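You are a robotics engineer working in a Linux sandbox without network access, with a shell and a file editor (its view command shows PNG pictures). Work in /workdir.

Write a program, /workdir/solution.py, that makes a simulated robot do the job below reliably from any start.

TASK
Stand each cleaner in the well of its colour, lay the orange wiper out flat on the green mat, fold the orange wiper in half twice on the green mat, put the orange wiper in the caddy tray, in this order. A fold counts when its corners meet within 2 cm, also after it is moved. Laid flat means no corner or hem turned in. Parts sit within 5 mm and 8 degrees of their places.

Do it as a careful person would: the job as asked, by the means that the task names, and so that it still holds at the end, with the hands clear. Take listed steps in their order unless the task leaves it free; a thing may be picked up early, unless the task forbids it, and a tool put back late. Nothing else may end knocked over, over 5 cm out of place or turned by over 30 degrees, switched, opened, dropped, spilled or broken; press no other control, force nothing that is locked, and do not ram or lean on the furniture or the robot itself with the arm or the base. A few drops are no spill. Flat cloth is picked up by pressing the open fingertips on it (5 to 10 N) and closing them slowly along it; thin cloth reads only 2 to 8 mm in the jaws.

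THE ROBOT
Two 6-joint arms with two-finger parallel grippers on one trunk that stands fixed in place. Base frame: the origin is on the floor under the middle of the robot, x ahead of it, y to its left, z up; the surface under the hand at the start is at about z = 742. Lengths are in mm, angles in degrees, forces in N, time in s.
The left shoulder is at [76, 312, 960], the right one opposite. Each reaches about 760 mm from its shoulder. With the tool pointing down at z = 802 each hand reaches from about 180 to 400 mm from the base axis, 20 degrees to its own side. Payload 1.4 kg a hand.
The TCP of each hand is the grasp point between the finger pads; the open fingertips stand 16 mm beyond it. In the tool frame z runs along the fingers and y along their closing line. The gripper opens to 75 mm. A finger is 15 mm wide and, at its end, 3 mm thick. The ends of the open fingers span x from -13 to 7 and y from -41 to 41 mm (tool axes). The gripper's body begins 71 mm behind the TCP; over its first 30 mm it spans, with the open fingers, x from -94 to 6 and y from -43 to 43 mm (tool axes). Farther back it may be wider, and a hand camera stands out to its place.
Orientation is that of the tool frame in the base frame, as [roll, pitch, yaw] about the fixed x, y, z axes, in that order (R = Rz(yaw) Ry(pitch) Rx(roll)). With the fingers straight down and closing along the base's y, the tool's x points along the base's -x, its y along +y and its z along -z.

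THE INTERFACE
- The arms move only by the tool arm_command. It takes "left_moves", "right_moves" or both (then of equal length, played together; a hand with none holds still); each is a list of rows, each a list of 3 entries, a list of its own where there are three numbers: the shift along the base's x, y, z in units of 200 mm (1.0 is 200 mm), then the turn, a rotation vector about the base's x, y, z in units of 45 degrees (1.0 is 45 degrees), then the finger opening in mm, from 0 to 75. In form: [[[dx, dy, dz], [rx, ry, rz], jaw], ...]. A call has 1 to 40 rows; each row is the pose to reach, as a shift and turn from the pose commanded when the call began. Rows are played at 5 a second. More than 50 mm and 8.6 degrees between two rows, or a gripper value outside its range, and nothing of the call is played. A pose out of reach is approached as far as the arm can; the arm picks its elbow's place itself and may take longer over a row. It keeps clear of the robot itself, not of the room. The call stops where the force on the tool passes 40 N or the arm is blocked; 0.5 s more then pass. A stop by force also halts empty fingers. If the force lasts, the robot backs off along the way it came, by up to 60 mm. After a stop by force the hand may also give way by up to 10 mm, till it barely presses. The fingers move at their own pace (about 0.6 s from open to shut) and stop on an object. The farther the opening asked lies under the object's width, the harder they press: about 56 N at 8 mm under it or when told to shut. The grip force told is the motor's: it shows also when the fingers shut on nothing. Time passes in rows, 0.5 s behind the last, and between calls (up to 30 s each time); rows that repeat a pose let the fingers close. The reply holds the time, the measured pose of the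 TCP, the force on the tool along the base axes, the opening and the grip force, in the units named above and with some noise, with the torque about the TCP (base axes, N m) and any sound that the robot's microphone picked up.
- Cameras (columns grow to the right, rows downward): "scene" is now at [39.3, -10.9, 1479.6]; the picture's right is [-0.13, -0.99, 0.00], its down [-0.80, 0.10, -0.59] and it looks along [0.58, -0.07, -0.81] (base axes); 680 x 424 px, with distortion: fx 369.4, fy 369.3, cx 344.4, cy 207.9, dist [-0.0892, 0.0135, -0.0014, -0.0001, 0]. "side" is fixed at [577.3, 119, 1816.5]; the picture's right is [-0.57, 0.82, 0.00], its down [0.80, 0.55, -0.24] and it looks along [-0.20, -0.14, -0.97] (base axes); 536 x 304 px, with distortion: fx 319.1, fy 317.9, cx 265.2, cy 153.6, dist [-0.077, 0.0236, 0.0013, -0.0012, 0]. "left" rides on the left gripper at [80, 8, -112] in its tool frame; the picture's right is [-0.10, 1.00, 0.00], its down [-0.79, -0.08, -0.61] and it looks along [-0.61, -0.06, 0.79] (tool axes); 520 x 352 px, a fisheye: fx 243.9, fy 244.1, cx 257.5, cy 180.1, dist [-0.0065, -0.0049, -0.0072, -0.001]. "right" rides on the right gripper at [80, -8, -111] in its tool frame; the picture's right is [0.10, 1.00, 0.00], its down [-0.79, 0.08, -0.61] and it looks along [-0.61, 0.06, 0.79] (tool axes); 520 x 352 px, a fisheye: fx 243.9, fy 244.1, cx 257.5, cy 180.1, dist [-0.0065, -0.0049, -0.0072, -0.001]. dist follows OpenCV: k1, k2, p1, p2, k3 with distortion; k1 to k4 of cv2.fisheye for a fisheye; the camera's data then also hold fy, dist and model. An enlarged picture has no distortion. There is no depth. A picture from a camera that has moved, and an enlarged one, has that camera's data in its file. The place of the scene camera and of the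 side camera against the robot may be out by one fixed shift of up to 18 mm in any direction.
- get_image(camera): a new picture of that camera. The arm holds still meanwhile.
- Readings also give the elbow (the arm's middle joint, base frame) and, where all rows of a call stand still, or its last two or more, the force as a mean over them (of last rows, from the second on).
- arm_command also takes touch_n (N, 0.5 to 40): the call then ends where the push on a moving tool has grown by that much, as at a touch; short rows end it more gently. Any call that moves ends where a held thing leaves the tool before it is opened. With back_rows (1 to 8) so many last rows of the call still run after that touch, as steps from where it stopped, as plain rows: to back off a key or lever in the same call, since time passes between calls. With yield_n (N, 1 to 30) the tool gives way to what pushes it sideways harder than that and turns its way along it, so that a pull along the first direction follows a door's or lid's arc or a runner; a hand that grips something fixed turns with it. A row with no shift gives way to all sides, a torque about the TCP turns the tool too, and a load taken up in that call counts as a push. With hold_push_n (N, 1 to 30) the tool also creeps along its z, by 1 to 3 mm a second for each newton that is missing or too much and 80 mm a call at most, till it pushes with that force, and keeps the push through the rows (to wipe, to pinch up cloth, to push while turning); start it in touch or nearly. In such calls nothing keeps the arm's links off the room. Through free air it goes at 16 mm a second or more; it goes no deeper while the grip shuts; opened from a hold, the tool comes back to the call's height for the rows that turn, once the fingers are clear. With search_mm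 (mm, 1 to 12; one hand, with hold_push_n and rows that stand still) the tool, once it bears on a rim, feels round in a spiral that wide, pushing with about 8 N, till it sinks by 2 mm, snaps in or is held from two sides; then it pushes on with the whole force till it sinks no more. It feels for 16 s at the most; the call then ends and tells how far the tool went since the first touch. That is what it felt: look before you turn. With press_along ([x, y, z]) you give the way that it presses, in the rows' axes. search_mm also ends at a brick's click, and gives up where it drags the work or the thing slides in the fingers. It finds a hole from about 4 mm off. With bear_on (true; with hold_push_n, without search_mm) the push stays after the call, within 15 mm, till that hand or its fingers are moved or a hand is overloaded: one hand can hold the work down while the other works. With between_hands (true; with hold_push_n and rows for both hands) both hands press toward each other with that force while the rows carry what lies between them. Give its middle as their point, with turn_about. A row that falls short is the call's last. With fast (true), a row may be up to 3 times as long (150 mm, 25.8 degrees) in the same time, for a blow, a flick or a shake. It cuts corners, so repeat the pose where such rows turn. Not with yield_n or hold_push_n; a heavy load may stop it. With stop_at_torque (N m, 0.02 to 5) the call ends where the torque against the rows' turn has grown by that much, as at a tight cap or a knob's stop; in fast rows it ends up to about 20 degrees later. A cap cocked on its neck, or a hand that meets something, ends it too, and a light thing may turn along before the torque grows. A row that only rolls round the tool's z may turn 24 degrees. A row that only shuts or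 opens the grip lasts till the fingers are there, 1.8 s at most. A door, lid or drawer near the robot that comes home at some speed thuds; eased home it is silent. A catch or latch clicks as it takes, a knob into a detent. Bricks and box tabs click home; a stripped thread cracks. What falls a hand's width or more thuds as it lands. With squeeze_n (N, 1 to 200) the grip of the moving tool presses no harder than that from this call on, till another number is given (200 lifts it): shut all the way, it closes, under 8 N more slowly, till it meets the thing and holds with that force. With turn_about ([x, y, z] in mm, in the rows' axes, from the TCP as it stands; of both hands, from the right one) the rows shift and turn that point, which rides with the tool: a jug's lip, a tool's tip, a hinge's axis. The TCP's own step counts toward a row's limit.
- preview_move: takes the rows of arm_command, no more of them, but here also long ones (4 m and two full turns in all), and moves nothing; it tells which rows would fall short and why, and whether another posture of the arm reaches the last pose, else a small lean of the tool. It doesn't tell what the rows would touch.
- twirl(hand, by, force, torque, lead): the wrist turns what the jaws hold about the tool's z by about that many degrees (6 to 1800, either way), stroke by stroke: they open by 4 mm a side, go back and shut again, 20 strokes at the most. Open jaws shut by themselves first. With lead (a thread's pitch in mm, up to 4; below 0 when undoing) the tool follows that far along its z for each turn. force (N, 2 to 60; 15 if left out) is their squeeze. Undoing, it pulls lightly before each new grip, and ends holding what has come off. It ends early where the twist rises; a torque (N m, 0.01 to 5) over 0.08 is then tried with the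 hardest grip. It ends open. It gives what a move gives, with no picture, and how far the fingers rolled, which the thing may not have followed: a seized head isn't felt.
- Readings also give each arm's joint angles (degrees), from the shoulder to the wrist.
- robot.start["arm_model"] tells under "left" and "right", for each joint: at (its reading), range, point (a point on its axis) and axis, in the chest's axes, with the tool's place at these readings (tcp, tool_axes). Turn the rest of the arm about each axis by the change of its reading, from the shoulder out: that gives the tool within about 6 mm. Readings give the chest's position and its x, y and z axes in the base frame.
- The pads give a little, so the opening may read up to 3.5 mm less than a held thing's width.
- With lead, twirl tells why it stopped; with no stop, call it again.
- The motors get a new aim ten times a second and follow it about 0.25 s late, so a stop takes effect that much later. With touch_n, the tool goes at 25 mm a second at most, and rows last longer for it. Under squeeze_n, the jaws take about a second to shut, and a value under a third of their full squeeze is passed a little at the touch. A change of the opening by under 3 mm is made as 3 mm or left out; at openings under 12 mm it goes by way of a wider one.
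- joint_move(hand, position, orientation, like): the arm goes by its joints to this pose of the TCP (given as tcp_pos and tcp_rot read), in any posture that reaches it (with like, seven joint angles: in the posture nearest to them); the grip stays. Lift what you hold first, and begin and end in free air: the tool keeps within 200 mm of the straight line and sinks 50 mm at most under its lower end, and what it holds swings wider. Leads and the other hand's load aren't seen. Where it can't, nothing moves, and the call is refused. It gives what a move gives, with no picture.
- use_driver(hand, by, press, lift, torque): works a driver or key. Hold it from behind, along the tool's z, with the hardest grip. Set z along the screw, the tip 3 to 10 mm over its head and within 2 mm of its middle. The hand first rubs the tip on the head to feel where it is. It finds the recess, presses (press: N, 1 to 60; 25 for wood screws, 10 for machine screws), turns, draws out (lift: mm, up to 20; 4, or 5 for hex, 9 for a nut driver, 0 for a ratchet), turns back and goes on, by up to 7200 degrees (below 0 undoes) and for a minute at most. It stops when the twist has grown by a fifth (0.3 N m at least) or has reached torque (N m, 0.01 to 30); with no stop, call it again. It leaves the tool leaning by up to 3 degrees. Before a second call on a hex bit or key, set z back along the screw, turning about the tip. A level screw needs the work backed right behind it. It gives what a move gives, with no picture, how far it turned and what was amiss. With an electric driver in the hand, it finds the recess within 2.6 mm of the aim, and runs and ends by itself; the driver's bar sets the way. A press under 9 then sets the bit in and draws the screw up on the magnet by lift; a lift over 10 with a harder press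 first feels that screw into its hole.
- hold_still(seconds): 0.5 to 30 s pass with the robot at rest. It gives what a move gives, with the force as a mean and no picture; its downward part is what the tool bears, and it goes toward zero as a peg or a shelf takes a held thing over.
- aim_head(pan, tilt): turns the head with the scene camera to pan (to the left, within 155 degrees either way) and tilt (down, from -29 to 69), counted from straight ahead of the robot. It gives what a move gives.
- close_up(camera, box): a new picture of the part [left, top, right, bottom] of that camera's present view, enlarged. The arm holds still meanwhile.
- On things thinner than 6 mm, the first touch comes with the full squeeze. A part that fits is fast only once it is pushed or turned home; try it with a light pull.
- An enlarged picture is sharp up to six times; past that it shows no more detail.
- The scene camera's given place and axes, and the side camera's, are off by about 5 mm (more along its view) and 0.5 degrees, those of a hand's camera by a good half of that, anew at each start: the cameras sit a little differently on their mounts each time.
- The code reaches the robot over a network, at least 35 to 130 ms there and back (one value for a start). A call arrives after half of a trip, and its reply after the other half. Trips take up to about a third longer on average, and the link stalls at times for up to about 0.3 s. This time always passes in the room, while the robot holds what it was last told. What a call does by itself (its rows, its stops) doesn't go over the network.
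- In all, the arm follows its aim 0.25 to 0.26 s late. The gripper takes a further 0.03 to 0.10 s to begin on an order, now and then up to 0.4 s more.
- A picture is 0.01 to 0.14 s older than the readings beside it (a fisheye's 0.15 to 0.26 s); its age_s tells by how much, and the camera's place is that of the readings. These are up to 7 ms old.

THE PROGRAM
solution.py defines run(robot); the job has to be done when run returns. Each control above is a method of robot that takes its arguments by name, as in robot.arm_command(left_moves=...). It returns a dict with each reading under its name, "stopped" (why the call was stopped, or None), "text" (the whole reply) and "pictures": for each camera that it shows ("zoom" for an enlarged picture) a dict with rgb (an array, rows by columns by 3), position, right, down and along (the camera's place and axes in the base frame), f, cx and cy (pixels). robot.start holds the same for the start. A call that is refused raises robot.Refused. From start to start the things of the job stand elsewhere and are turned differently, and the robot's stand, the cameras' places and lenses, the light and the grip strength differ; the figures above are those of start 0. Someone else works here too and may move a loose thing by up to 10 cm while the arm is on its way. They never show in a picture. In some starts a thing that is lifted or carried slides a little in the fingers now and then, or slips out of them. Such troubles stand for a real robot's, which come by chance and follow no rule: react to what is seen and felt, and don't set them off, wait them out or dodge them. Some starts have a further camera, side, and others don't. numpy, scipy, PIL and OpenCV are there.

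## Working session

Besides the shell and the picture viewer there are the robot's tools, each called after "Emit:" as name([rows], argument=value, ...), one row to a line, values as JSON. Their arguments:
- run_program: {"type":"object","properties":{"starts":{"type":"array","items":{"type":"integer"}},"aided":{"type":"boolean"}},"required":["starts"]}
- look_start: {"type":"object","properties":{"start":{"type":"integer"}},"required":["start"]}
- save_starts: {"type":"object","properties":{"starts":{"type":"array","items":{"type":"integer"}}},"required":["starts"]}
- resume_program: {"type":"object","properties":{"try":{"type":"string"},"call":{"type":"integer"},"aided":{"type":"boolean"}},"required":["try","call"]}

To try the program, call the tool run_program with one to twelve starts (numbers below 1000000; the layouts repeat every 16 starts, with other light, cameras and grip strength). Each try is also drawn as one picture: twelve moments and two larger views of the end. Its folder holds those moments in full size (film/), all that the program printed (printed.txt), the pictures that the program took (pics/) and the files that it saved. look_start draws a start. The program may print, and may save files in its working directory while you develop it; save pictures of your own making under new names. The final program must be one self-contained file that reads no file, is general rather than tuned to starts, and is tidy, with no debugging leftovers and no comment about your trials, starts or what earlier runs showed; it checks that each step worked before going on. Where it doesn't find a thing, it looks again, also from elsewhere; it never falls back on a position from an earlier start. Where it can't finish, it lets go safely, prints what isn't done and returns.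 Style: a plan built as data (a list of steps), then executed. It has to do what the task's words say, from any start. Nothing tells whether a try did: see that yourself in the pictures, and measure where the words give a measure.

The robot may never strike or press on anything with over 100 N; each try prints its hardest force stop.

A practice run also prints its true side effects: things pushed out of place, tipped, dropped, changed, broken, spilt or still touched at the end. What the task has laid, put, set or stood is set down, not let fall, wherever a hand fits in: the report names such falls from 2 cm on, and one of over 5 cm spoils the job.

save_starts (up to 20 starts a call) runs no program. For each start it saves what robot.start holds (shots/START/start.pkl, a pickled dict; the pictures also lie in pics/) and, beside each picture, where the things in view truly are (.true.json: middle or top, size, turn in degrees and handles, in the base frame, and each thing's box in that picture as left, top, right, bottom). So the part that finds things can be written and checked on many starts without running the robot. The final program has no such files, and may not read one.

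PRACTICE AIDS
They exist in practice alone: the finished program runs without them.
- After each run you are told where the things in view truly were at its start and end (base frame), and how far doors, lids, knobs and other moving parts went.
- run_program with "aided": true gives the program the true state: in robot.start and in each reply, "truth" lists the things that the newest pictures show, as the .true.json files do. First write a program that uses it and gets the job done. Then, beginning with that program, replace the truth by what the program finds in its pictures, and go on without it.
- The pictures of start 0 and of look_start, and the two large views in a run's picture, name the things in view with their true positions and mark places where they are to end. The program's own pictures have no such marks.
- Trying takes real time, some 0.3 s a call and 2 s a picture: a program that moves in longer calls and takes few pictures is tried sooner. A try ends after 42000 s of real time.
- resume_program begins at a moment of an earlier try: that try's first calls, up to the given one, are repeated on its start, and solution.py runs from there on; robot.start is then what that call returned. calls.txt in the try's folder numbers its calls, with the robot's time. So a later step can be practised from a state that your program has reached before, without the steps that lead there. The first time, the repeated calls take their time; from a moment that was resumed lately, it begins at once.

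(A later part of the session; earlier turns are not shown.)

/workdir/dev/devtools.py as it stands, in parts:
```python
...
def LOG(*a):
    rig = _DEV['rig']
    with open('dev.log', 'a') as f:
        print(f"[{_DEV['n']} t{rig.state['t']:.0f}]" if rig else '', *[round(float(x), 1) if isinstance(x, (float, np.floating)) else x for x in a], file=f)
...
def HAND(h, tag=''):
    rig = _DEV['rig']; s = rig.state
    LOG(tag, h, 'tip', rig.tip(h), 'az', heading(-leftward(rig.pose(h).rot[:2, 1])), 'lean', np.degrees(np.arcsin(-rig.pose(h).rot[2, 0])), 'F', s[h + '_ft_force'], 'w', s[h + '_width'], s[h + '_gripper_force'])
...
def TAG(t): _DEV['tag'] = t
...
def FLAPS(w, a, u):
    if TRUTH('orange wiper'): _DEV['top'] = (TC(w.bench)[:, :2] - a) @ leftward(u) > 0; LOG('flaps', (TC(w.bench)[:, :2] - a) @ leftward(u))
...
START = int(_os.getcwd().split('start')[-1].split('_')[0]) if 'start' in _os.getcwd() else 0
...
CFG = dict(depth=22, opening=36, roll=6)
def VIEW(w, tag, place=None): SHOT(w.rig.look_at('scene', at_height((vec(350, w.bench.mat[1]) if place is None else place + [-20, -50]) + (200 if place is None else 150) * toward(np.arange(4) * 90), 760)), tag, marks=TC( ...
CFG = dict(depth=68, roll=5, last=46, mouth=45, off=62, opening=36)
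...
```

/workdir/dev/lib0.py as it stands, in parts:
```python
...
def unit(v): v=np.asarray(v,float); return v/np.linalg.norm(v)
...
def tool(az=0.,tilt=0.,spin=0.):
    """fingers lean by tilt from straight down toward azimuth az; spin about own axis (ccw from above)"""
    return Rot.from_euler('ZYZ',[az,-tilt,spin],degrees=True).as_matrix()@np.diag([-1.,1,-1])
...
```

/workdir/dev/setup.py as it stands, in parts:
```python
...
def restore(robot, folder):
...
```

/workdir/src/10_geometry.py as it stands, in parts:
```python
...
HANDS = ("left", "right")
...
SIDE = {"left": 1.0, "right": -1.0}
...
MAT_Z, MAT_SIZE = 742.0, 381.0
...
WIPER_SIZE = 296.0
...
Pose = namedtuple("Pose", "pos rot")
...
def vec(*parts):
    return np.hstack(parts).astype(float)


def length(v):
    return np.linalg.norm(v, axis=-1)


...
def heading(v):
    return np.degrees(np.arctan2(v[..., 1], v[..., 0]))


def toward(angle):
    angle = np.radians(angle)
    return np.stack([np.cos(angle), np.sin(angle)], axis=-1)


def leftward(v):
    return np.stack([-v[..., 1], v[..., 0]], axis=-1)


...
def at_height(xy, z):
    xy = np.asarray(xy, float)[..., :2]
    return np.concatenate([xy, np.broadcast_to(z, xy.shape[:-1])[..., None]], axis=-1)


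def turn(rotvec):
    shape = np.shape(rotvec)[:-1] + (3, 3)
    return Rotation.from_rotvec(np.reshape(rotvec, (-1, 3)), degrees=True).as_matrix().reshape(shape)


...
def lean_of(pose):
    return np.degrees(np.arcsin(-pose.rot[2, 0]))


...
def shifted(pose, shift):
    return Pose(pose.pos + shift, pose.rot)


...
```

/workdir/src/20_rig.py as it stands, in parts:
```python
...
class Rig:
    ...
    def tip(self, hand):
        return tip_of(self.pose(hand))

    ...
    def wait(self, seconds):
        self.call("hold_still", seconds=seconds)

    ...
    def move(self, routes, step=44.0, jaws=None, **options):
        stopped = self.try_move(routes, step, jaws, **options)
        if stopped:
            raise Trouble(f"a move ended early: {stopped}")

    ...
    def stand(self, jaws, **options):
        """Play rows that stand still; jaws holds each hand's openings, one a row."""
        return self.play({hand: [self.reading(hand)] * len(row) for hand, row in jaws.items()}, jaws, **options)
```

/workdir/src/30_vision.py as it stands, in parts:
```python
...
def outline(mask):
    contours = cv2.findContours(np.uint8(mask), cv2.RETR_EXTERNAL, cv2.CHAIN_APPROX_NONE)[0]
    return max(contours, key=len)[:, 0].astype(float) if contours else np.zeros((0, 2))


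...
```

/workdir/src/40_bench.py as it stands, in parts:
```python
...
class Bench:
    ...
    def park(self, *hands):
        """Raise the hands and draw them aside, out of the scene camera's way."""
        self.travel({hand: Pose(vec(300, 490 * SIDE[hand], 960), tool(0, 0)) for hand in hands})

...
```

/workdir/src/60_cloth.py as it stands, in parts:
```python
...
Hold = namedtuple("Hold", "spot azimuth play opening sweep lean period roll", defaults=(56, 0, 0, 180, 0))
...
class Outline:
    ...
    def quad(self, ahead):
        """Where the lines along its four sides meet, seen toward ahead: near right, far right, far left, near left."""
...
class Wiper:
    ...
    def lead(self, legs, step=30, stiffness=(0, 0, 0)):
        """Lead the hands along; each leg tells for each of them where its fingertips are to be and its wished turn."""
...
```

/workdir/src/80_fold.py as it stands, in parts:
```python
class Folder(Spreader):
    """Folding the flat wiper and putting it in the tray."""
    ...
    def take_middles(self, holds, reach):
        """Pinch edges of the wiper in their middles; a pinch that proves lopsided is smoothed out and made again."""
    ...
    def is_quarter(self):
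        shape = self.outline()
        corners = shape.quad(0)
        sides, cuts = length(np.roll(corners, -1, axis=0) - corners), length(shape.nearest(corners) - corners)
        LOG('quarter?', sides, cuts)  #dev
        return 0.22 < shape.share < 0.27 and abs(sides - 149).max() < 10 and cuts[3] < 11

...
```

```bash
cd /workdir; cat dev/devtools.py dev/setup.py dev/expU.py dev/last.sh build.sh
```

```text
# ================================================================ DEV ONLY
import pickle as _pickle, time as _time, os as _os
from PIL import Image as _Image
np.set_printoptions(precision=1, suppress=True, linewidth=200)
_DEV = dict(n=0, rig=None, t0=_time.time(), pics=0)
def LOG(*a):
    rig = _DEV['rig']
    with open('dev.log', 'a') as f:
        print(f"[{_DEV['n']} t{rig.state['t']:.0f}]" if rig else '', *[round(float(x), 1) if isinstance(x, (float, np.floating)) else x for x in a], file=f)
def TRUTH(name):
    return _DEV.setdefault('truth', {}).get(name)
def CLOTH(tag=''):
    t = TRUTH('orange wiper')
    if t: LOG(tag, 'CLOTH', np.array(t['own_corners']).astype(int).tolist(), 'top', t['top_z'], 'open', str(t['lies_open']))
    return t
def HAND(h, tag=''):
    rig = _DEV['rig']; s = rig.state
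    LOG(tag, h, 'tip', rig.tip(h), 'az', heading(-leftward(rig.pose(h).rot[:2, 1])), 'lean', np.degrees(np.arcsin(-rig.pose(h).rot[2, 0])), 'F', s[h + '_ft_force'], 'w', s[h + '_width'], s[h + '_gripper_force'])
def SHOT(pic, tag, marks=(), lines=(), extra=None):
    _os.makedirs('my', exist_ok=True); _DEV['pics'] += 1
    name = f"my/{_DEV['pics']:03d}_{tag}"
    im = np.ascontiguousarray(pic.rgb.copy())
    for l in lines:
        cv2.polylines(im, [np.int32(pic.pixels(l).round())], False, (0, 255, 255), 1)
    for m in marks:
        cv2.drawMarker(im, tuple(int(v) for v in pic.pixels(np.asarray(m, float)).round()), (0, 0, 255), cv2.MARKER_CROSS, 9, 1)
    _Image.fromarray(im).save(name + '.jpg', quality=88)
    rig = _DEV['rig']
    _pickle.dump(dict(pic={k: v for k, v in pic.__dict__.items() if k != 'rgb'}, png=cv2.imencode('.png', pic.rgb)[1], truth=dict(_DEV.get('truth', {})), n=_DEV['n'],
                      poses={h: tuple(rig.pose(h)) for h in HANDS}, widths={h: rig.width(h) for h in HANDS}, extra=_plain(extra)), open(name + '.pkl', 'wb'))
def TAG(t): _DEV['tag'] = t
def TC(bench): return np.array(TRUTH('orange wiper')['own_corners']) + vec(bench.mat - TRUTH('green mat')['top'][:2], 0)
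def DIST(tag, bench):
    t = TRUTH('orange wiper')
    if not t: return
    c = TC(bench); LOG(tag, 'C', c.round().astype(int).tolist(), 'd', [int(length(c[i] - c[j])) for i, j in ((0, 1), (1, 2), (2, 3), (3, 0), (0, 2), (1, 3))], 'top', t['top_z'], 'open', str(t['lies_open']))
def SEEN(w, picture, shape):
    tag = _DEV.pop('tag', 'look')
    SHOT(picture, tag, marks=TC(w.bench) if TRUTH('orange wiper') else [], extra=dict(border=shape.points, mat=w.bench.mat, yaw=w.bench.mat_yaw))
    DIST(f'== {tag} {shape.share:.3f}', w.bench)
def PEEK(w, tag, hand): SHOT(w.rig.look(hand), tag); DIST(tag, w.bench); HAND(hand)
def ARCH(w, tag, a, u):
    SHOT(w.rig.look('right'), tag, extra=dict(a=a, u=u)); HAND('right', tag)
    if TRUTH('orange wiper'): LOG('   rel', ((TC(w.bench) - w.rig.tip('right')) @ np.array([vec(u, 0), vec(leftward(u), 0), UP]).T).round().astype(int).tolist(), 'top', _DEV['top'])
def FLAPS(w, a, u):
    if TRUTH('orange wiper'): _DEV['top'] = (TC(w.bench)[:, :2] - a) @ leftward(u) > 0; LOG('flaps', (TC(w.bench)[:, :2] - a) @ leftward(u))
def EDGE(): return 3 + 3 * (START % 2)
def LIMIT(w):
    if w.rig.state['t'] > _DEV.get('limit', 1e9): raise RuntimeError('time limit')
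def _plain(x):
    if isinstance(x, dict): return {k: _plain(v) for k, v in x.items()}
    if isinstance(x, (list, tuple)): return [_plain(v) for v in x]
    if isinstance(x, Picture): return _plain(x.__dict__)
    return x
def KEEP(name, data): _pickle.dump(_plain(data), open(name + '.pkl', 'wb'))
START = int(_os.getcwd().split('start')[-1].split('_')[0]) if 'start' in _os.getcwd() else 0
_call = Rig.call
def _devcall(self, control, **k):
    _DEV['rig'] = self
    for t in self.state.get('truth', []): _DEV.setdefault('truth', {})[t['name']] = t
    r = _call(self, control, **k); _DEV['n'] += 1
    for t in r.get('truth', []): _DEV.setdefault('truth', {})[t['name']] = t
    if r.get('stopped'): LOG('  stop:', r['stopped'][:150])
    known = ('t:', 'left_', 'right_', 'left joints allow', 'right joints allow', 'chest', 'head pan', 'taken', 'stopped', 'stops so far')
    odd = [l for l in r['text'].split('\n') if l and not l.startswith(known) and 'it has an f' not in l]
    if odd: LOG('  text:', ' | '.join(odd)[:300])
    return r
Rig.call = _devcall
def MARK(spots):
    import glob
    f = sorted(glob.glob('my/*.pkl'))[-1]; d = _pickle.load(open(f, 'rb')); d['extra']['spots'] = [np.array(s) for s in spots]; _pickle.dump(d, open(f, 'wb'))
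def ERR(bench, cleaner, rod):
    t = TRUTH(cleaner.name); m = TRUTH('green mat')
    if not (t and m and rod): return ''
    return f"err {rod.top + rod.axis * cleaner.height / 2 - t['centre'] - vec(bench.mat - m['top'][:2], 0)} tilt {t['tilt']}"
def DEPTH(): return 44
def JAWS(w, tag):
    DIST(tag, w.bench); LOG('   tips', [w.rig.tip(h) for h in HANDS], [w.rig.width(h) for h in HANDS])
    if _DEV.get('jaws'): SHOT(w.rig.look_at('right', w.rig.tip('right') + 80 * np.vstack([np.eye(3), -np.eye(3)])), 'j' + tag)
def ALONG(shape=None):
    if shape: _DEV['along'] = 48 if START % 2 and shape.share > .8 else 32
    return _DEV['along']
_play = Rig.play
def _devplay(self, tracks, jaws=None, **options):
    bench = _DEV.get('bench')
    if bench:
        for h, track in tracks.items():
            c = min((self.arms[h].clearance(q, gripper_points(self.jaw[h]), [t]), k, tip_of(q).round().tolist()) for q in map(self.arms[h].true, track[::-2]) for k, t in bench.things.items() if 'shoulder' not in k)
            if c[0] < 14: LOG('  near', h, *c)
    return _play(self, tracks, jaws, **options)
Rig.play = _devplay
def CORNERS(w, place, u):
    if TRUTH('orange wiper'): return ((TC(w.bench) - at_height(place, MAT_Z)) @ np.array([vec(u, 0), vec(leftward(u), 0), UP]).T).round().astype(int).tolist()
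def JAWS(w, tag):
    if _DEV.get('jaws'): SHOT(w.rig.look('right'), 'j' + tag); DIST(tag, w.bench); LOG('   tips', [w.rig.tip(h) for h in HANDS], [w.rig.width(h) for h in HANDS])
def SPLAY(): return 8 * (START % 2)
def CURTAIN(w, tag):
    if w.shares[-1] < .5: return
    t = np.array([w.rig.tip(h) for h in HANDS]); m = t.mean(0)
    SHOT(w.rig.look_at('scene', [m + [dx, dy, 0] for dx in (-60, 60) for dy in (-170, 170)] + [at_height(m + [-90 if tag == 'near' else -300, 0, 0], 742)]), 'c' + tag); DIST(tag, w.bench)
    LOG('   dirs', [np.degrees(np.arcsin(w.rig.pose(h).rot[:2, 2])).round() for h in HANDS], [round(azimuth_of(w.rig.pose(h))) for h in HANDS], t.round().tolist())
def BEGIN(step):
    n = step.action.__name__
    if _DEV['rig'] and _DEV['rig'].state['t'] > _DEV.get('limit', 1e9) and n == 'spread': raise Trouble('time limit')
    if n == 'fold_once': LOG('FLAT')
    _DEV['after'] = dict(fold_once='half', fold_again='quarter').get(n)
def SEEN(w, picture, shape):
    tag = _DEV.pop('tag', 'look')
    if _DEV.get('after'): TAG(_DEV.pop('after'))
    SHOT(picture, tag, marks=TC(w.bench) if TRUTH('orange wiper') else [], extra=dict(border=shape.points, mat=w.bench.mat, yaw=w.bench.mat_yaw))
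    DIST(f'== {tag} {shape.share:.3f}', w.bench)
    if tag in ('half', 'quarter'):
        q = shape.quad(0)
        for k in ((0, 3) if tag == 'half' else (3,)): SHOT(w.rig.look_at('scene', at_height(q[k] + 45 * toward(np.arange(4) * 90), 745)), tag + f'_zoom{k}', extra=dict(q=q, mat=w.bench.mat))
CFG = dict(depth=22, opening=36, roll=6)
def VIEW(w, tag, place=None): SHOT(w.rig.look_at('scene', at_height((vec(350, w.bench.mat[1]) if place is None else place + [-20, -50]) + (200 if place is None else 150) * toward(np.arange(4) * 90), 760)), tag, marks=TC(w.bench)); DIST(tag, w.bench)
CFG = dict(depth=68, roll=5, last=46, mouth=45, off=62, opening=36)
def ZOOM(w, tag, hand, place): SHOT(w.rig.look_at(hand, [at_height(place + 55 * toward(a), z) for a in range(0, 360, 90) for z in (742, 765)]), tag, extra=dict(place=place, mat=w.bench.mat)); DIST(tag, w.bench)
CFG.update(mouth=26, side=16, lifts=2)
CFG.update(side=5, roll=8, push=24, more=14, lift=14)
CFG.update(side=9, roll=10, push=24, gap=5, opening=24, off=16)
CFG.update(side=7, roll=5.5, push=16, gap=5, opening=42, off=16)
CFG.update(side=7, roll=8.5, push=17, gap=5, opening=31, off=14)
CFG.update(side=7, roll=7.5, push=19, gap=5, opening=31, off=14, rub=8, rows=[[(10, 5, 30), (12, 8, 30), (13, 9, 24)], [(13, 9, 17), (13, 10, 11), (13, 10, 6), (13, 10, 0), (13, 10, 0)]])
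CFG.update(side=2, back=22, twist=55, roll=10, push=24, gap=5, opening=24, off=14, rub=4, rows=[[(6, 5, 30), (7, 10, 30), (9, 11, 24)], [(10, 11, 17), (10, 12, 11), (10, 12, 6), (10, 12, 0), (10, 12, 0)]])
CFG.update(side=6, back=19, rub=5, rows=[[(6, 5, 30), (7, 10, 30), (9, 11, 24), (10, 11, 18), (10, 12, 13), (10, 12, 8), (10, 12, 0), (10, 12, 0)]])
CFG.update(under=11, troll=15, crows=[[(12, 3, 30), (13, 4, 24), (13, 5, 18), (13, 6, 13), (13, 7, 0), (13, 7, 0)]])
CFG.update(twist=45, side=7, back=19, rub=5, rows=[[(5, 5, 30), (6, 10, 30), (7, 11, 24), (8, 11, 18), (8, 12, 13), (8, 12, 0), (8, 12, 0), (8, 12, 0)]])

def furnish(bench):
    for name, (ahead, left, half, top) in bench.NEIGHBOURS.items(): bench.things[name] = Block(bench.on_mat(ahead, left), 0, half, TABLE_Z, top)
    for c in CLEANERS: bench.things['seat ' + c.name] = Post(bench.on_mat(64, 327 + c.seat), c.radius, 744 + c.height)
    bench.things.pop('caddy', None); bench.tray = bench.on_mat(-66, 325), 0
    for name, (ahead, left, half, top) in Caddy.PARTS.items(): bench.things[name] = Block(bench.on_mat(64 + ahead, 327 + left), 0, half, TABLE_Z, top)

def setup(robot):
    rig = Rig(robot); bench = Bench(rig); w = Wiper(bench)
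    if 'green mat' not in _DEV.get('truth', {}):
        for t in robot.start.get('truth', []): _DEV.setdefault('truth', {})[t['name']] = t
    bench.park(*HANDS); bench.find_mat(); LOG('mat', bench.mat, bench.mat_yaw, rig.scene_error.pos, TRUTH('green mat')['top'])
    d = bench.mat - TRUTH('green mat')['top'][:2]
    furnish(bench)
    for n in ('contact cleaner can', 'alcohol bottle', 'swab tube', 'grease pen'):
        t = TRUTH(n)
        if t: bench.things[n] = Post(vec(t['centre'][:2]) + d, t['size'][0] / 2, t['foot_top_z'][1])
    for h in HANDS: bench.true_arm(h)
    save(rig, bench)
    return rig, bench, w

def save(rig, bench):
    _pickle.dump(dict(errors={h: rig.arms[h].errors for h in HANDS}, scene=tuple(rig.scene_error), mat=bench.mat, yaw=bench.mat_yaw, things={k: (type(v).__name__, tuple(v)) for k, v in bench.things.items()}, truth=_DEV['truth']), open('state.pkl', 'wb'))

def restore(robot, folder):
    for cam in ('scene', 'left', 'right'):
        r = robot.get_image(camera=cam); robot.start.setdefault('pictures', {})[cam] = r['pictures'][cam]
        robot.start.update({k: v for k, v in r.items() if k != 'pictures'})
    rig = Rig(robot); bench = Bench(rig); w = Wiper(bench); s = _pickle.load(open(folder + '/state.pkl', 'rb'))
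    for h in HANDS: rig.arms[h].errors = s['errors'][h]
    rig.scene_error = Pose(*s['scene']); bench.mat, bench.mat_yaw = s['mat'], s['yaw']; _DEV['truth'] = s['truth']; _DEV['rig'] = rig
    bench.things = {k: globals()[n](*v) for k, (n, v) in s['things'].items()}; furnish(bench)
    return rig, bench, w

def run(robot):
    try: run2(robot)
    except Trouble as e:
        LOG('TROUBLE', e)
        for h in HANDS: HAND(h, 'end')
    except Exception:
        import traceback; LOG('CRASH', traceback.format_exc()); print('CRASH')

def run2(robot):
    rig, bench, _ = setup(robot); _DEV['limit'] = rig.state['t'] + 520
    steps = plan(rig)[4:]; steps[0].action.__self__.bench = bench
    LOG('LEFT', [s.name for s in execute(steps)])
#!/bin/bash
cd /workdir; R=$(ls -d runs/* | tail -1); echo $R; cut -c1-190 $R/dev.log | grep -v "flaps\|== look"; rm -f v/m.png; python mont.py v/m.png ${1:-4} ${2:-0.6} $(ls $R/my/*.jpg | grep -v "${3:-look}")
#!/bin/bash
# ./build.sh [extra files appended]  -> solution.py ; also dev/sol.py (sources only, importable)
cd /workdir; cat src/*.py > dev/sol.py; cat src/*.py "$@" > solution.py; python3 -c "import ast;ast.parse(open('solution.py').read())"
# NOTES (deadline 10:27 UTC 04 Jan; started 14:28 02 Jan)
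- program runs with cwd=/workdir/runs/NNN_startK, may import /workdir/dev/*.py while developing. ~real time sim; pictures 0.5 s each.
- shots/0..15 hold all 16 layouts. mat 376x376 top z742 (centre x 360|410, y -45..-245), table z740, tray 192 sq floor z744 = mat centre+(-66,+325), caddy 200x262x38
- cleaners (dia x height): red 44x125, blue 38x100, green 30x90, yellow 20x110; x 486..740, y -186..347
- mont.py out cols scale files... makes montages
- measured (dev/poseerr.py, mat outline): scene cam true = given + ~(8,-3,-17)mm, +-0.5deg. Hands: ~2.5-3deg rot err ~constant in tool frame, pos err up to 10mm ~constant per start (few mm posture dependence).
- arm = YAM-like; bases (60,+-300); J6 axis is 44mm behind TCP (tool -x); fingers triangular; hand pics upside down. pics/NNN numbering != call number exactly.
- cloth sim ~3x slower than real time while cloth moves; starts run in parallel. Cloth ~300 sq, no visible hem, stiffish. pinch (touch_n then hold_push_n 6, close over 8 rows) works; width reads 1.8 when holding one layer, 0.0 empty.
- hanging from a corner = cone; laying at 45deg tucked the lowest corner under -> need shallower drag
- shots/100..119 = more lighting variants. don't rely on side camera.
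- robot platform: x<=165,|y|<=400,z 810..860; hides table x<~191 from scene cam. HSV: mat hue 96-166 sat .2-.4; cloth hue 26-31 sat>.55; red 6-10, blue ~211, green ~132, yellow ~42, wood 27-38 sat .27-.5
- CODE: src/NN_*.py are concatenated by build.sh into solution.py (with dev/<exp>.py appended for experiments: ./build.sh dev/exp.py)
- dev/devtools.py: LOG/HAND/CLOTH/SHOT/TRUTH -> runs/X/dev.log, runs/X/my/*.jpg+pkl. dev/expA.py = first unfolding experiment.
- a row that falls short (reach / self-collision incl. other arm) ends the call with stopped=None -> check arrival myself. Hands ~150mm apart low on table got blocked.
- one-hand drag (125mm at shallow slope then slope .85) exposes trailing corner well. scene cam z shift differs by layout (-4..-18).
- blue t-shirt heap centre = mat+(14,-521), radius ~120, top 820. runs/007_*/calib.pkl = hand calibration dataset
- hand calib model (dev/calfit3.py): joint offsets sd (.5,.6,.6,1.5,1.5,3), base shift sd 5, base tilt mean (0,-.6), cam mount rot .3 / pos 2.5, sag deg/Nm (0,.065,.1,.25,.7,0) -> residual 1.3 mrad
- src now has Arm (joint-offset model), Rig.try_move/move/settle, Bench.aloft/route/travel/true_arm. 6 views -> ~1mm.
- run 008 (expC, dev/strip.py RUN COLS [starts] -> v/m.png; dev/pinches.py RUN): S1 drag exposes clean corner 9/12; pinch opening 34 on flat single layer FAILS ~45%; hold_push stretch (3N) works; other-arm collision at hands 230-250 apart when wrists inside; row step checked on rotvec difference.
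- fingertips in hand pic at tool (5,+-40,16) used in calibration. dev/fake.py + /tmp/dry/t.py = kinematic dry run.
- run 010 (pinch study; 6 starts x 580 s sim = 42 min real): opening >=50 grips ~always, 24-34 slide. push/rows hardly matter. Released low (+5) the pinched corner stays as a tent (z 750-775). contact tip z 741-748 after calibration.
< truncated lines 203-204 >
...1-84% open
```

```bash
cd /workdir; grep -H FLAT runs/081*/dev.log; cat dev/expW.py; grep -A14 FLAT runs/081_start125/dev.log | cut -c1-220 | head -40; cat /tmp/dry/k.py
```

```text
runs/081_start123/dev.log:[129 t245] FLAT
runs/081_start123/dev.log:[201 t372] FLAT
runs/081_start124/dev.log:[129 t244] FLAT
runs/081_start125/dev.log:[107 t218] FLAT
runs/081_start127/dev.log:[155 t331] FLAT
runs/081_start129/dev.log:[117 t231] FLAT
runs/081_start130/dev.log:[213 t422] FLAT
runs/081_start131/dev.log:[103 t225] FLAT

def run2(robot):
    rig, bench, _ = restore(robot, f'/workdir/runs/059_start{START}'); w = Folder(bench)
    w.fold_once(); TAG('half'); w.is_half()
    w.fold_again(); TAG('quarter'); w.is_quarter()
    w.stow(); w.is_stowed()
[107 t218] FLAT
[108 t218] == look 0.990 C [[255, 23, 743], [536, -12, 762], [522, -299, 750], [228, -269, 743]] d [283, 287, 295, 293, 418, 401] top 762.0 open 0.99
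[108 t218] flaps [ 142.1 -140.6 -145.4  149.9]
[115 t231] down [396.2  -0.7 744. ] left tip [397.9  -0.8 744.8] az -93.8 lean -10.2 F [-3.3, 1.8, 6.9] w 52.1 0.2
[115 t231] down [ 378.2 -276.2  744. ] right tip [ 377.3 -276.3  745.1] az 86.5 lean 4.8 F [-2.8, 0.8, 10.6] w 52.1 0.0
[116 t233]   stop: stopped in row 5 (left hand): the held thing left the tool; the commanded pose is now the measured one
[117 t236]   stop: stopped in row 5 (left hand): the held thing left the tool; the commanded pose is now the measured one
[118 t237]   stop: stopped in row 2 (right hand): the held thing left the tool; the commanded pose is now the measured one
[119 t255] shut left tip [394.9   5.  745.1] az -94.5 lean -12.7 F [1.3, -5.8, 9.3] w 2.2 45.6
[119 t255] shut right tip [ 381.1 -278.3  744.8] az 86.4 lean 3.8 F [-2.1, 0.0, 9.7] w 2.2 46.0
[120 t257] NIP [2.2, 2.2]
[121 t257] overhang left [-130.3  135.3] 5.0 true [[-9, -124, 2], [5, 123, 21], [293, 131, 7], [286, -125, 1]]
[122 t257] overhang right [-133.3  128.8] -4.5 true [[291, 130, 2], [277, -118, 21], [-11, -125, 7], [-3, 131, 1]]
[130 t276] == half 0.505 C [[259, -36, 744], [269, -40, 743], [253, -334, 743], [250, -328, 744]] d [10, 294, 6, 292, 298, 288] top 757.0 open 0.51
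[132 t276] half? [148.1 296.5 148.7 298.1] [2.7 1.5 1.  2.7]
import sys,time; sys.path[:0]=['/workdir','/workdir/dev']
import solution as S, numpy as np, os
from fake import Fake
from solution import *
if os.path.exists('dev.log'): os.remove('dev.log')
for n in 'MARK SHOT DIST HAND PEEK ARCH FLAPS JAWS CURTAIN VIEW ZOOM'.split(): setattr(S,n,lambda *a,**k:0)
if os.environ.get('V'): S.JAWS=lambda w,tag:print('      ',tag,*[f"{h[0]} {w.rig.tip(h).round()} az {azimuth_of(w.rig.pose(h)):.0f} dir {np.degrees(np.arcsin(w.rig.pose(h).rot[:2,2])).round()}" for h in HANDS]); S.PEEK=lambda w,tag,h:S.JAWS(w,tag); S.CURTAIN=S.JAWS
S.Arm.lower=lambda *a:0; S.Folder.covers=lambda *a:False; S.Folder.tunnel=lambda w,h,c,i,f:c+[55,0]; S.Folder.overhang=lambda *a:0
_st=S.Wiper.stances
def st2(self,h):
    r=_st(self,h)
    if os.environ.get("V"): print("       stance",*[f"{k[0]} az {azimuth_of(s.pose)-h[k].azimuth:.0f} lean {np.degrees(np.arcsin(-s.pose.rot[2,0])):.0f}" for k,s in r.items()])
    return r
S.Wiper.stances=st2
S.REGRIP=22; S.stagger=lambda *a:20; S._DEV['top']=0; S._DEV['truth']={'green mat':{'top':[0,0,0]}}
for st,mat in ((8,(360,-95)),(2,(410,-245)),(1,(360,-245)),(11,(360,-45)),(3,(360,-195)),(5,(410,-145))):
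    r=Fake(st); rig=Rig(r); bench=Bench(rig); bench.mat=vec(mat); S._DEV['rig']=rig; furnish(bench)
    P={h:rig.pose(h) for h in HANDS}; J={h:75 for h in HANDS}; worst=[99,99,99,99,0]; where=['']*5
    def check(h,p,R,j):
        P[h]=rig.arms[h].true(Pose(p,R)); J[h]=j; room=rig.arms[h].room(P[h]); c=rig.arms[h].clearance(P[h],gripper_points(j),bench.obstacles())
        g=KDTree(placed(P[OTHER[h]],gripper_points(J[OTHER[h]]))).query(placed(P[h],gripper_points(j)))[0].min()
        l=rig.arms[h].clearance(P[h],gripper_points(j),rig.arms[OTHER[h]].limbs(P[OTHER[h]]))
        for k,v in enumerate([room,c,g,l,-np.degrees(np.arccos(-P[h].rot[2,2]))]):
            if v<worst[k]: worst[k]=v; where[k]=f'{h[0]}{tip_of(P[h]).astype(int)}' if v<(3,12,3,3,-50)[k] else ''
    r.check=check
    def arm_command(_f=r.arm_command,**k):
        if 'left_moves' in k and 'right_moves' in k:
            r.check=None; p0={h:rig.reading(h) for h in HANDS}; out=_f(**k); r.check=check
            for rows in zip(k['left_moves'],k['right_moves']):
                for h,(d,t,j) in zip(HANDS,rows): P[h]=rig.arms[h].true(Pose(p0[h].pos+200*vec(d),turn(45*vec(t))@p0[h].rot)); J[h]=j
                for h,(d,t,j) in zip(HANDS,rows): check(h,p0[h].pos+200*vec(d),turn(45*vec(t))@p0[h].rot,j)
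            return out
        return _f(**k)
    r.arm_command=arm_command
    def poly(pts):
        pts=np.array(pts,float); return Outline(np.vstack([np.linspace(a,b,int(length(b-a)/2),endpoint=False) for a,b in zip(pts,np.roll(pts,-1,0))]))
    def rect(c,yaw,a,b): return poly([c+i*a*toward(yaw)+j*b*toward(yaw+90) for i,j in ((-1,-1),(1,-1),(1,1),(-1,1))])
    sp=Spreader(bench); w=Folder(bench); y=mat[1]
    blunt=poly(sp.target()+np.array([(-146,-120),(-120,-146),(120,-146),(146,-120),(146,120),(120,146),(-120,146),(-146,120)])); slim=rect(sp.target(),0,146,110); flat=rect(sp.target(),0,146,146); half=rect(vec(351,np.clip(-190,y-15,y+12)),0,73,146); quarter=rect(half.middle+[0,73],0,73,73)
    bench.park(*HANDS); print(mat)
    for name,shape,f in (('drag',quarter,lambda:sp.drag(quarter)),('lay',flat,lambda:(setattr(sp,'last_held',[flat.middle+[-140,140],flat.middle+[-140,-140]]),sp.lay(sp.pair(flat)))),('lay2',flat,lambda:(setattr(sp,'last_held',[flat.middle+[140,140],flat.middle+[140,-140]]),sp.lay(sp.pair(flat)))),('lay3',slim,lambda:sp.lay(sp.pair(slim))),('fold1',flat,w.fold_once),('fold2',half,w.fold_again),('stroke',blunt,lambda:[(print('    ',h,tip_of(s.pose).round(),round(azimuth_of(s.pose)),round(lean_of(s.pose))),sp.stroke(h,s,u)) for h,s,u in (setattr(sp,'stroked',0) or sp.strokes(blunt))]),('stow',quarter,w.stow)):
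        if len(sys.argv)>1 and name not in sys.argv: continue
        S.Wiper.outline=lambda self:shape; worst[:]=[99,99,99,99,0]; t=time.time(); t0=r.s['t']
        try: f()
        except Trouble as e: print(e); bench.park(*HANDS)
        print('  ',name,round(r.s['t']-t0),f's cpu {time.time()-t:.0f} room/clear/gap/limb/tilt',np.round(worst).astype(int),*where)
```

```bash
cd /workdir; cp -r src old/src_081; cat > dev/expY.py <<'EOF'

def fold1(self):
    rig, corners, y = self.rig, self.outline().quad(0), self.bench.mat[1]
    right, left = (near + (0.15 * length(far - near) + 0.35 * WIPER_SIZE) * unit(far - near) for near, far in (corners[:2], corners[:1:-1]))
    along = unit(left - right)
    FLAPS(self, right, along)
    self.take_middles({hand: (Hold(edge + 9 * inward, heading(inward), 3, opening=52, period=360), inward)
                       for hand, edge, inward in (("left", left, -along), ("right", right, along))}, 136)
    gap, run = length(rig.tip("left") - rig.tip("right")), np.clip(self.bench.tray[0][0] - 245, 52, 70)
    leans = {hand: lean_of(rig.pose(hand)) for hand in HANDS}
    def leg(ahead, height, tilt=0, hands=HANDS):
        return {hand: Pose(vec(333 + ahead, np.clip(-190, y - 15, y + 12) + SIDE[hand] * gap / 2, MAT_Z + height),
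                           turn([0, tilt, 0]) @ tool(-90 * SIDE[hand], leans[hand])) for hand in hands}
    self.lead([{hand: Pose(at_height(rig.tip(hand), MAT_Z + 160), rig.pose(hand).rot) for hand in HANDS}, leg(-125, 160), leg(-125, 138)], 22, self.HEM)
    rig.wait(0.6)
    self.lead([leg(-92, 115), leg(-43, 79, 8), leg(21, 27, 25), leg(run, 17, 25)], 22, self.HEM)
    held = [rig.tip(hand)[:2] for hand in HANDS]
    rig.stand({'left': [15, 30]})
    self.lead([leg(run + 22, 26, 25, ['left']), leg(run + 30, 70, 20, ['left'])], 20)
    self.bench.park('left')
    LOG('HELD', [h.round(1).tolist() for h in held], leans['right']); VIEW(self, 'half')
    return held, leans['right']

def swing(self, held, lean):
    rig = self.rig; goal, start = map(vec, held)
    centre, radius, az = (goal + start) / 2, length(goal - start) / 2, heading(goal - start)
    for phi, r, h, tilt, view in CFG['path']:
        facing = toward(az - phi)
        self.lead([{'right': Pose(at_height(centre - r * radius * facing, MAT_Z + h), turn(vec(tilt * facing, 0)) @ tool(az - phi, lean))}], CFG['step'], (0, 1, 0))
        if view: VIEW(self, f'phi{phi}'); HAND('right')
    rig.stand({'right': [15, 30]})
    pose = rig.pose('right')
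    rig.move({'right': [shifted(pose, vec(22 * leftward(facing), 9)), shifted(pose, vec(30 * leftward(facing), 55))]}, 20)
    self.bench.park('right')

CFG.update(step=16, path=[(4, 1, 40, 5, 0), (15, .97, 48, -15, 0), (30, .95, 45, -25, 1), (45, .95, 40, -25, 0), (60, .95, 38, -25, 1), (75, .95, 38, -25, 0), (90, .95, 38, -25, 1), (105, .95, 38, -25, 1), (120, .95, 38, -25, 1), (135, .95, 38, -25, 0), (150, .96, 38, -25, 1), (165, .97, 32, -25, 0), (180, .98, 22, -25, 1)])

def run2(robot):
    rig, bench, _ = restore(robot, f'/workdir/runs/081_start{START}'); w = Folder(bench)
    swing(w, *fold1(w)); TAG('quarter'); w.is_quarter()
EOF
./build.sh dev/devtools.py dev/setup.py dev/expY.py
```

```text
(no output)
```

Emit:
resume_program(try="081_start125", call=107, aided=true)

```text
start 125: the program ran to its end; ended at 279 s after 46 calls; force stops 0; side effects: none; picture: runs/082_start125/film.png
truly, at the start (base frame, mm): contact cleaner can middle [674.0, 68.0, 802.0], turned -38.0 degrees; alcohol bottle middle [613.0, 153.0, 790.0], turned 20.0 degrees; swab tube middle [512.0, 53.0, 785.0], turned 20.0 degrees; grease pen middle [504.0, 214.0, 795.0], turned -81.0 degrees; orange wiper middle [313.0, -187.0, 757.0], its own corners [[402.0, -110.0, 745.0], [382.0, -196.0, 743.0], [289.0, -248.0, 743.0], [199.0, -129.0, 743.0]], 36% lying open; green mat top [360.0, -195.0, 742.0], turned 90.0 degrees; caddy tray top [294.0, 130.0, 744.0], turned 90.0 degrees; blue lead middle [294.0, 433.0, 743.0]; brown lead middle [294.0, 535.0, 743.0]; black lead middle [294.0, 331.0, 743.0]; blue plug middle [422.0, 457.0, 746.0], turned -90.0 degrees; blue plug middle [422.0, 409.0, 746.0], turned -90.0 degrees; brown plug middle [422.0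, 511.0, 746.0], turned -90.0 degrees; black plug middle [422.0, 355.0, 746.0], turned -90.0 degrees; brown plug middle [422.0, 559.0, 746.0], turned -90.0 degrees; black plug middle [422.0, 307.0, 746.0], turned -90.0 degrees
truly, at the end (base frame, mm): contact cleaner can middle [674.0, 68.0, 802.0], turned -38.0 degrees; alcohol bottle middle [613.0, 153.0, 790.0], turned 20.0 degrees; swab tube middle [512.0, 53.0, 785.0], turned 20.0 degrees; grease pen middle [504.0, 214.0, 795.0], turned -81.0 degrees; orange wiper middle [319.0, -127.0, 747.0], its own corners [[255.0, -47.0, 743.0], [261.0, -52.0, 743.0], [243.0, -66.0, 750.0], [243.0, -69.0, 747.0]], 27% lying open; green mat top [360.0, -195.0, 742.0], turned 90.0 degrees; caddy tray top [294.0, 130.0, 744.0], turned 90.0 degrees; brown lead middle [294.0, 535.0, 743.0]; blue lead middle [294.0, 433.0, 743.0]; brown plug middle [422.0, 511.0, 746.0], turned -90.0 degrees; blue plug middle [422.0, 457.0, 746.0], turned -90.0 degrees; brown plug middle [422.0, 559.0, 746.0], turned -90.0 degrees; blue plug middle [422.0, 409.0, 746.0], turned -90.0 degrees; black lead middle [294.0, 331.0, 743.0]; black plug middle [422.0, 355.0, 746.0], turned -90.0 degrees; blue work t-shirt middle [374.0, -716.0, 786.0], its own corners (two of the hem, then the upper outer ends) [[473.0, -759.0, 742.0], [440.0, -740.0, 741.0], [471.0, -676.0, 770.0], [470.0, -691.0, 744.0]], the middle of its top edge [315.0, -695.0, 819.0], 12% lying open
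```

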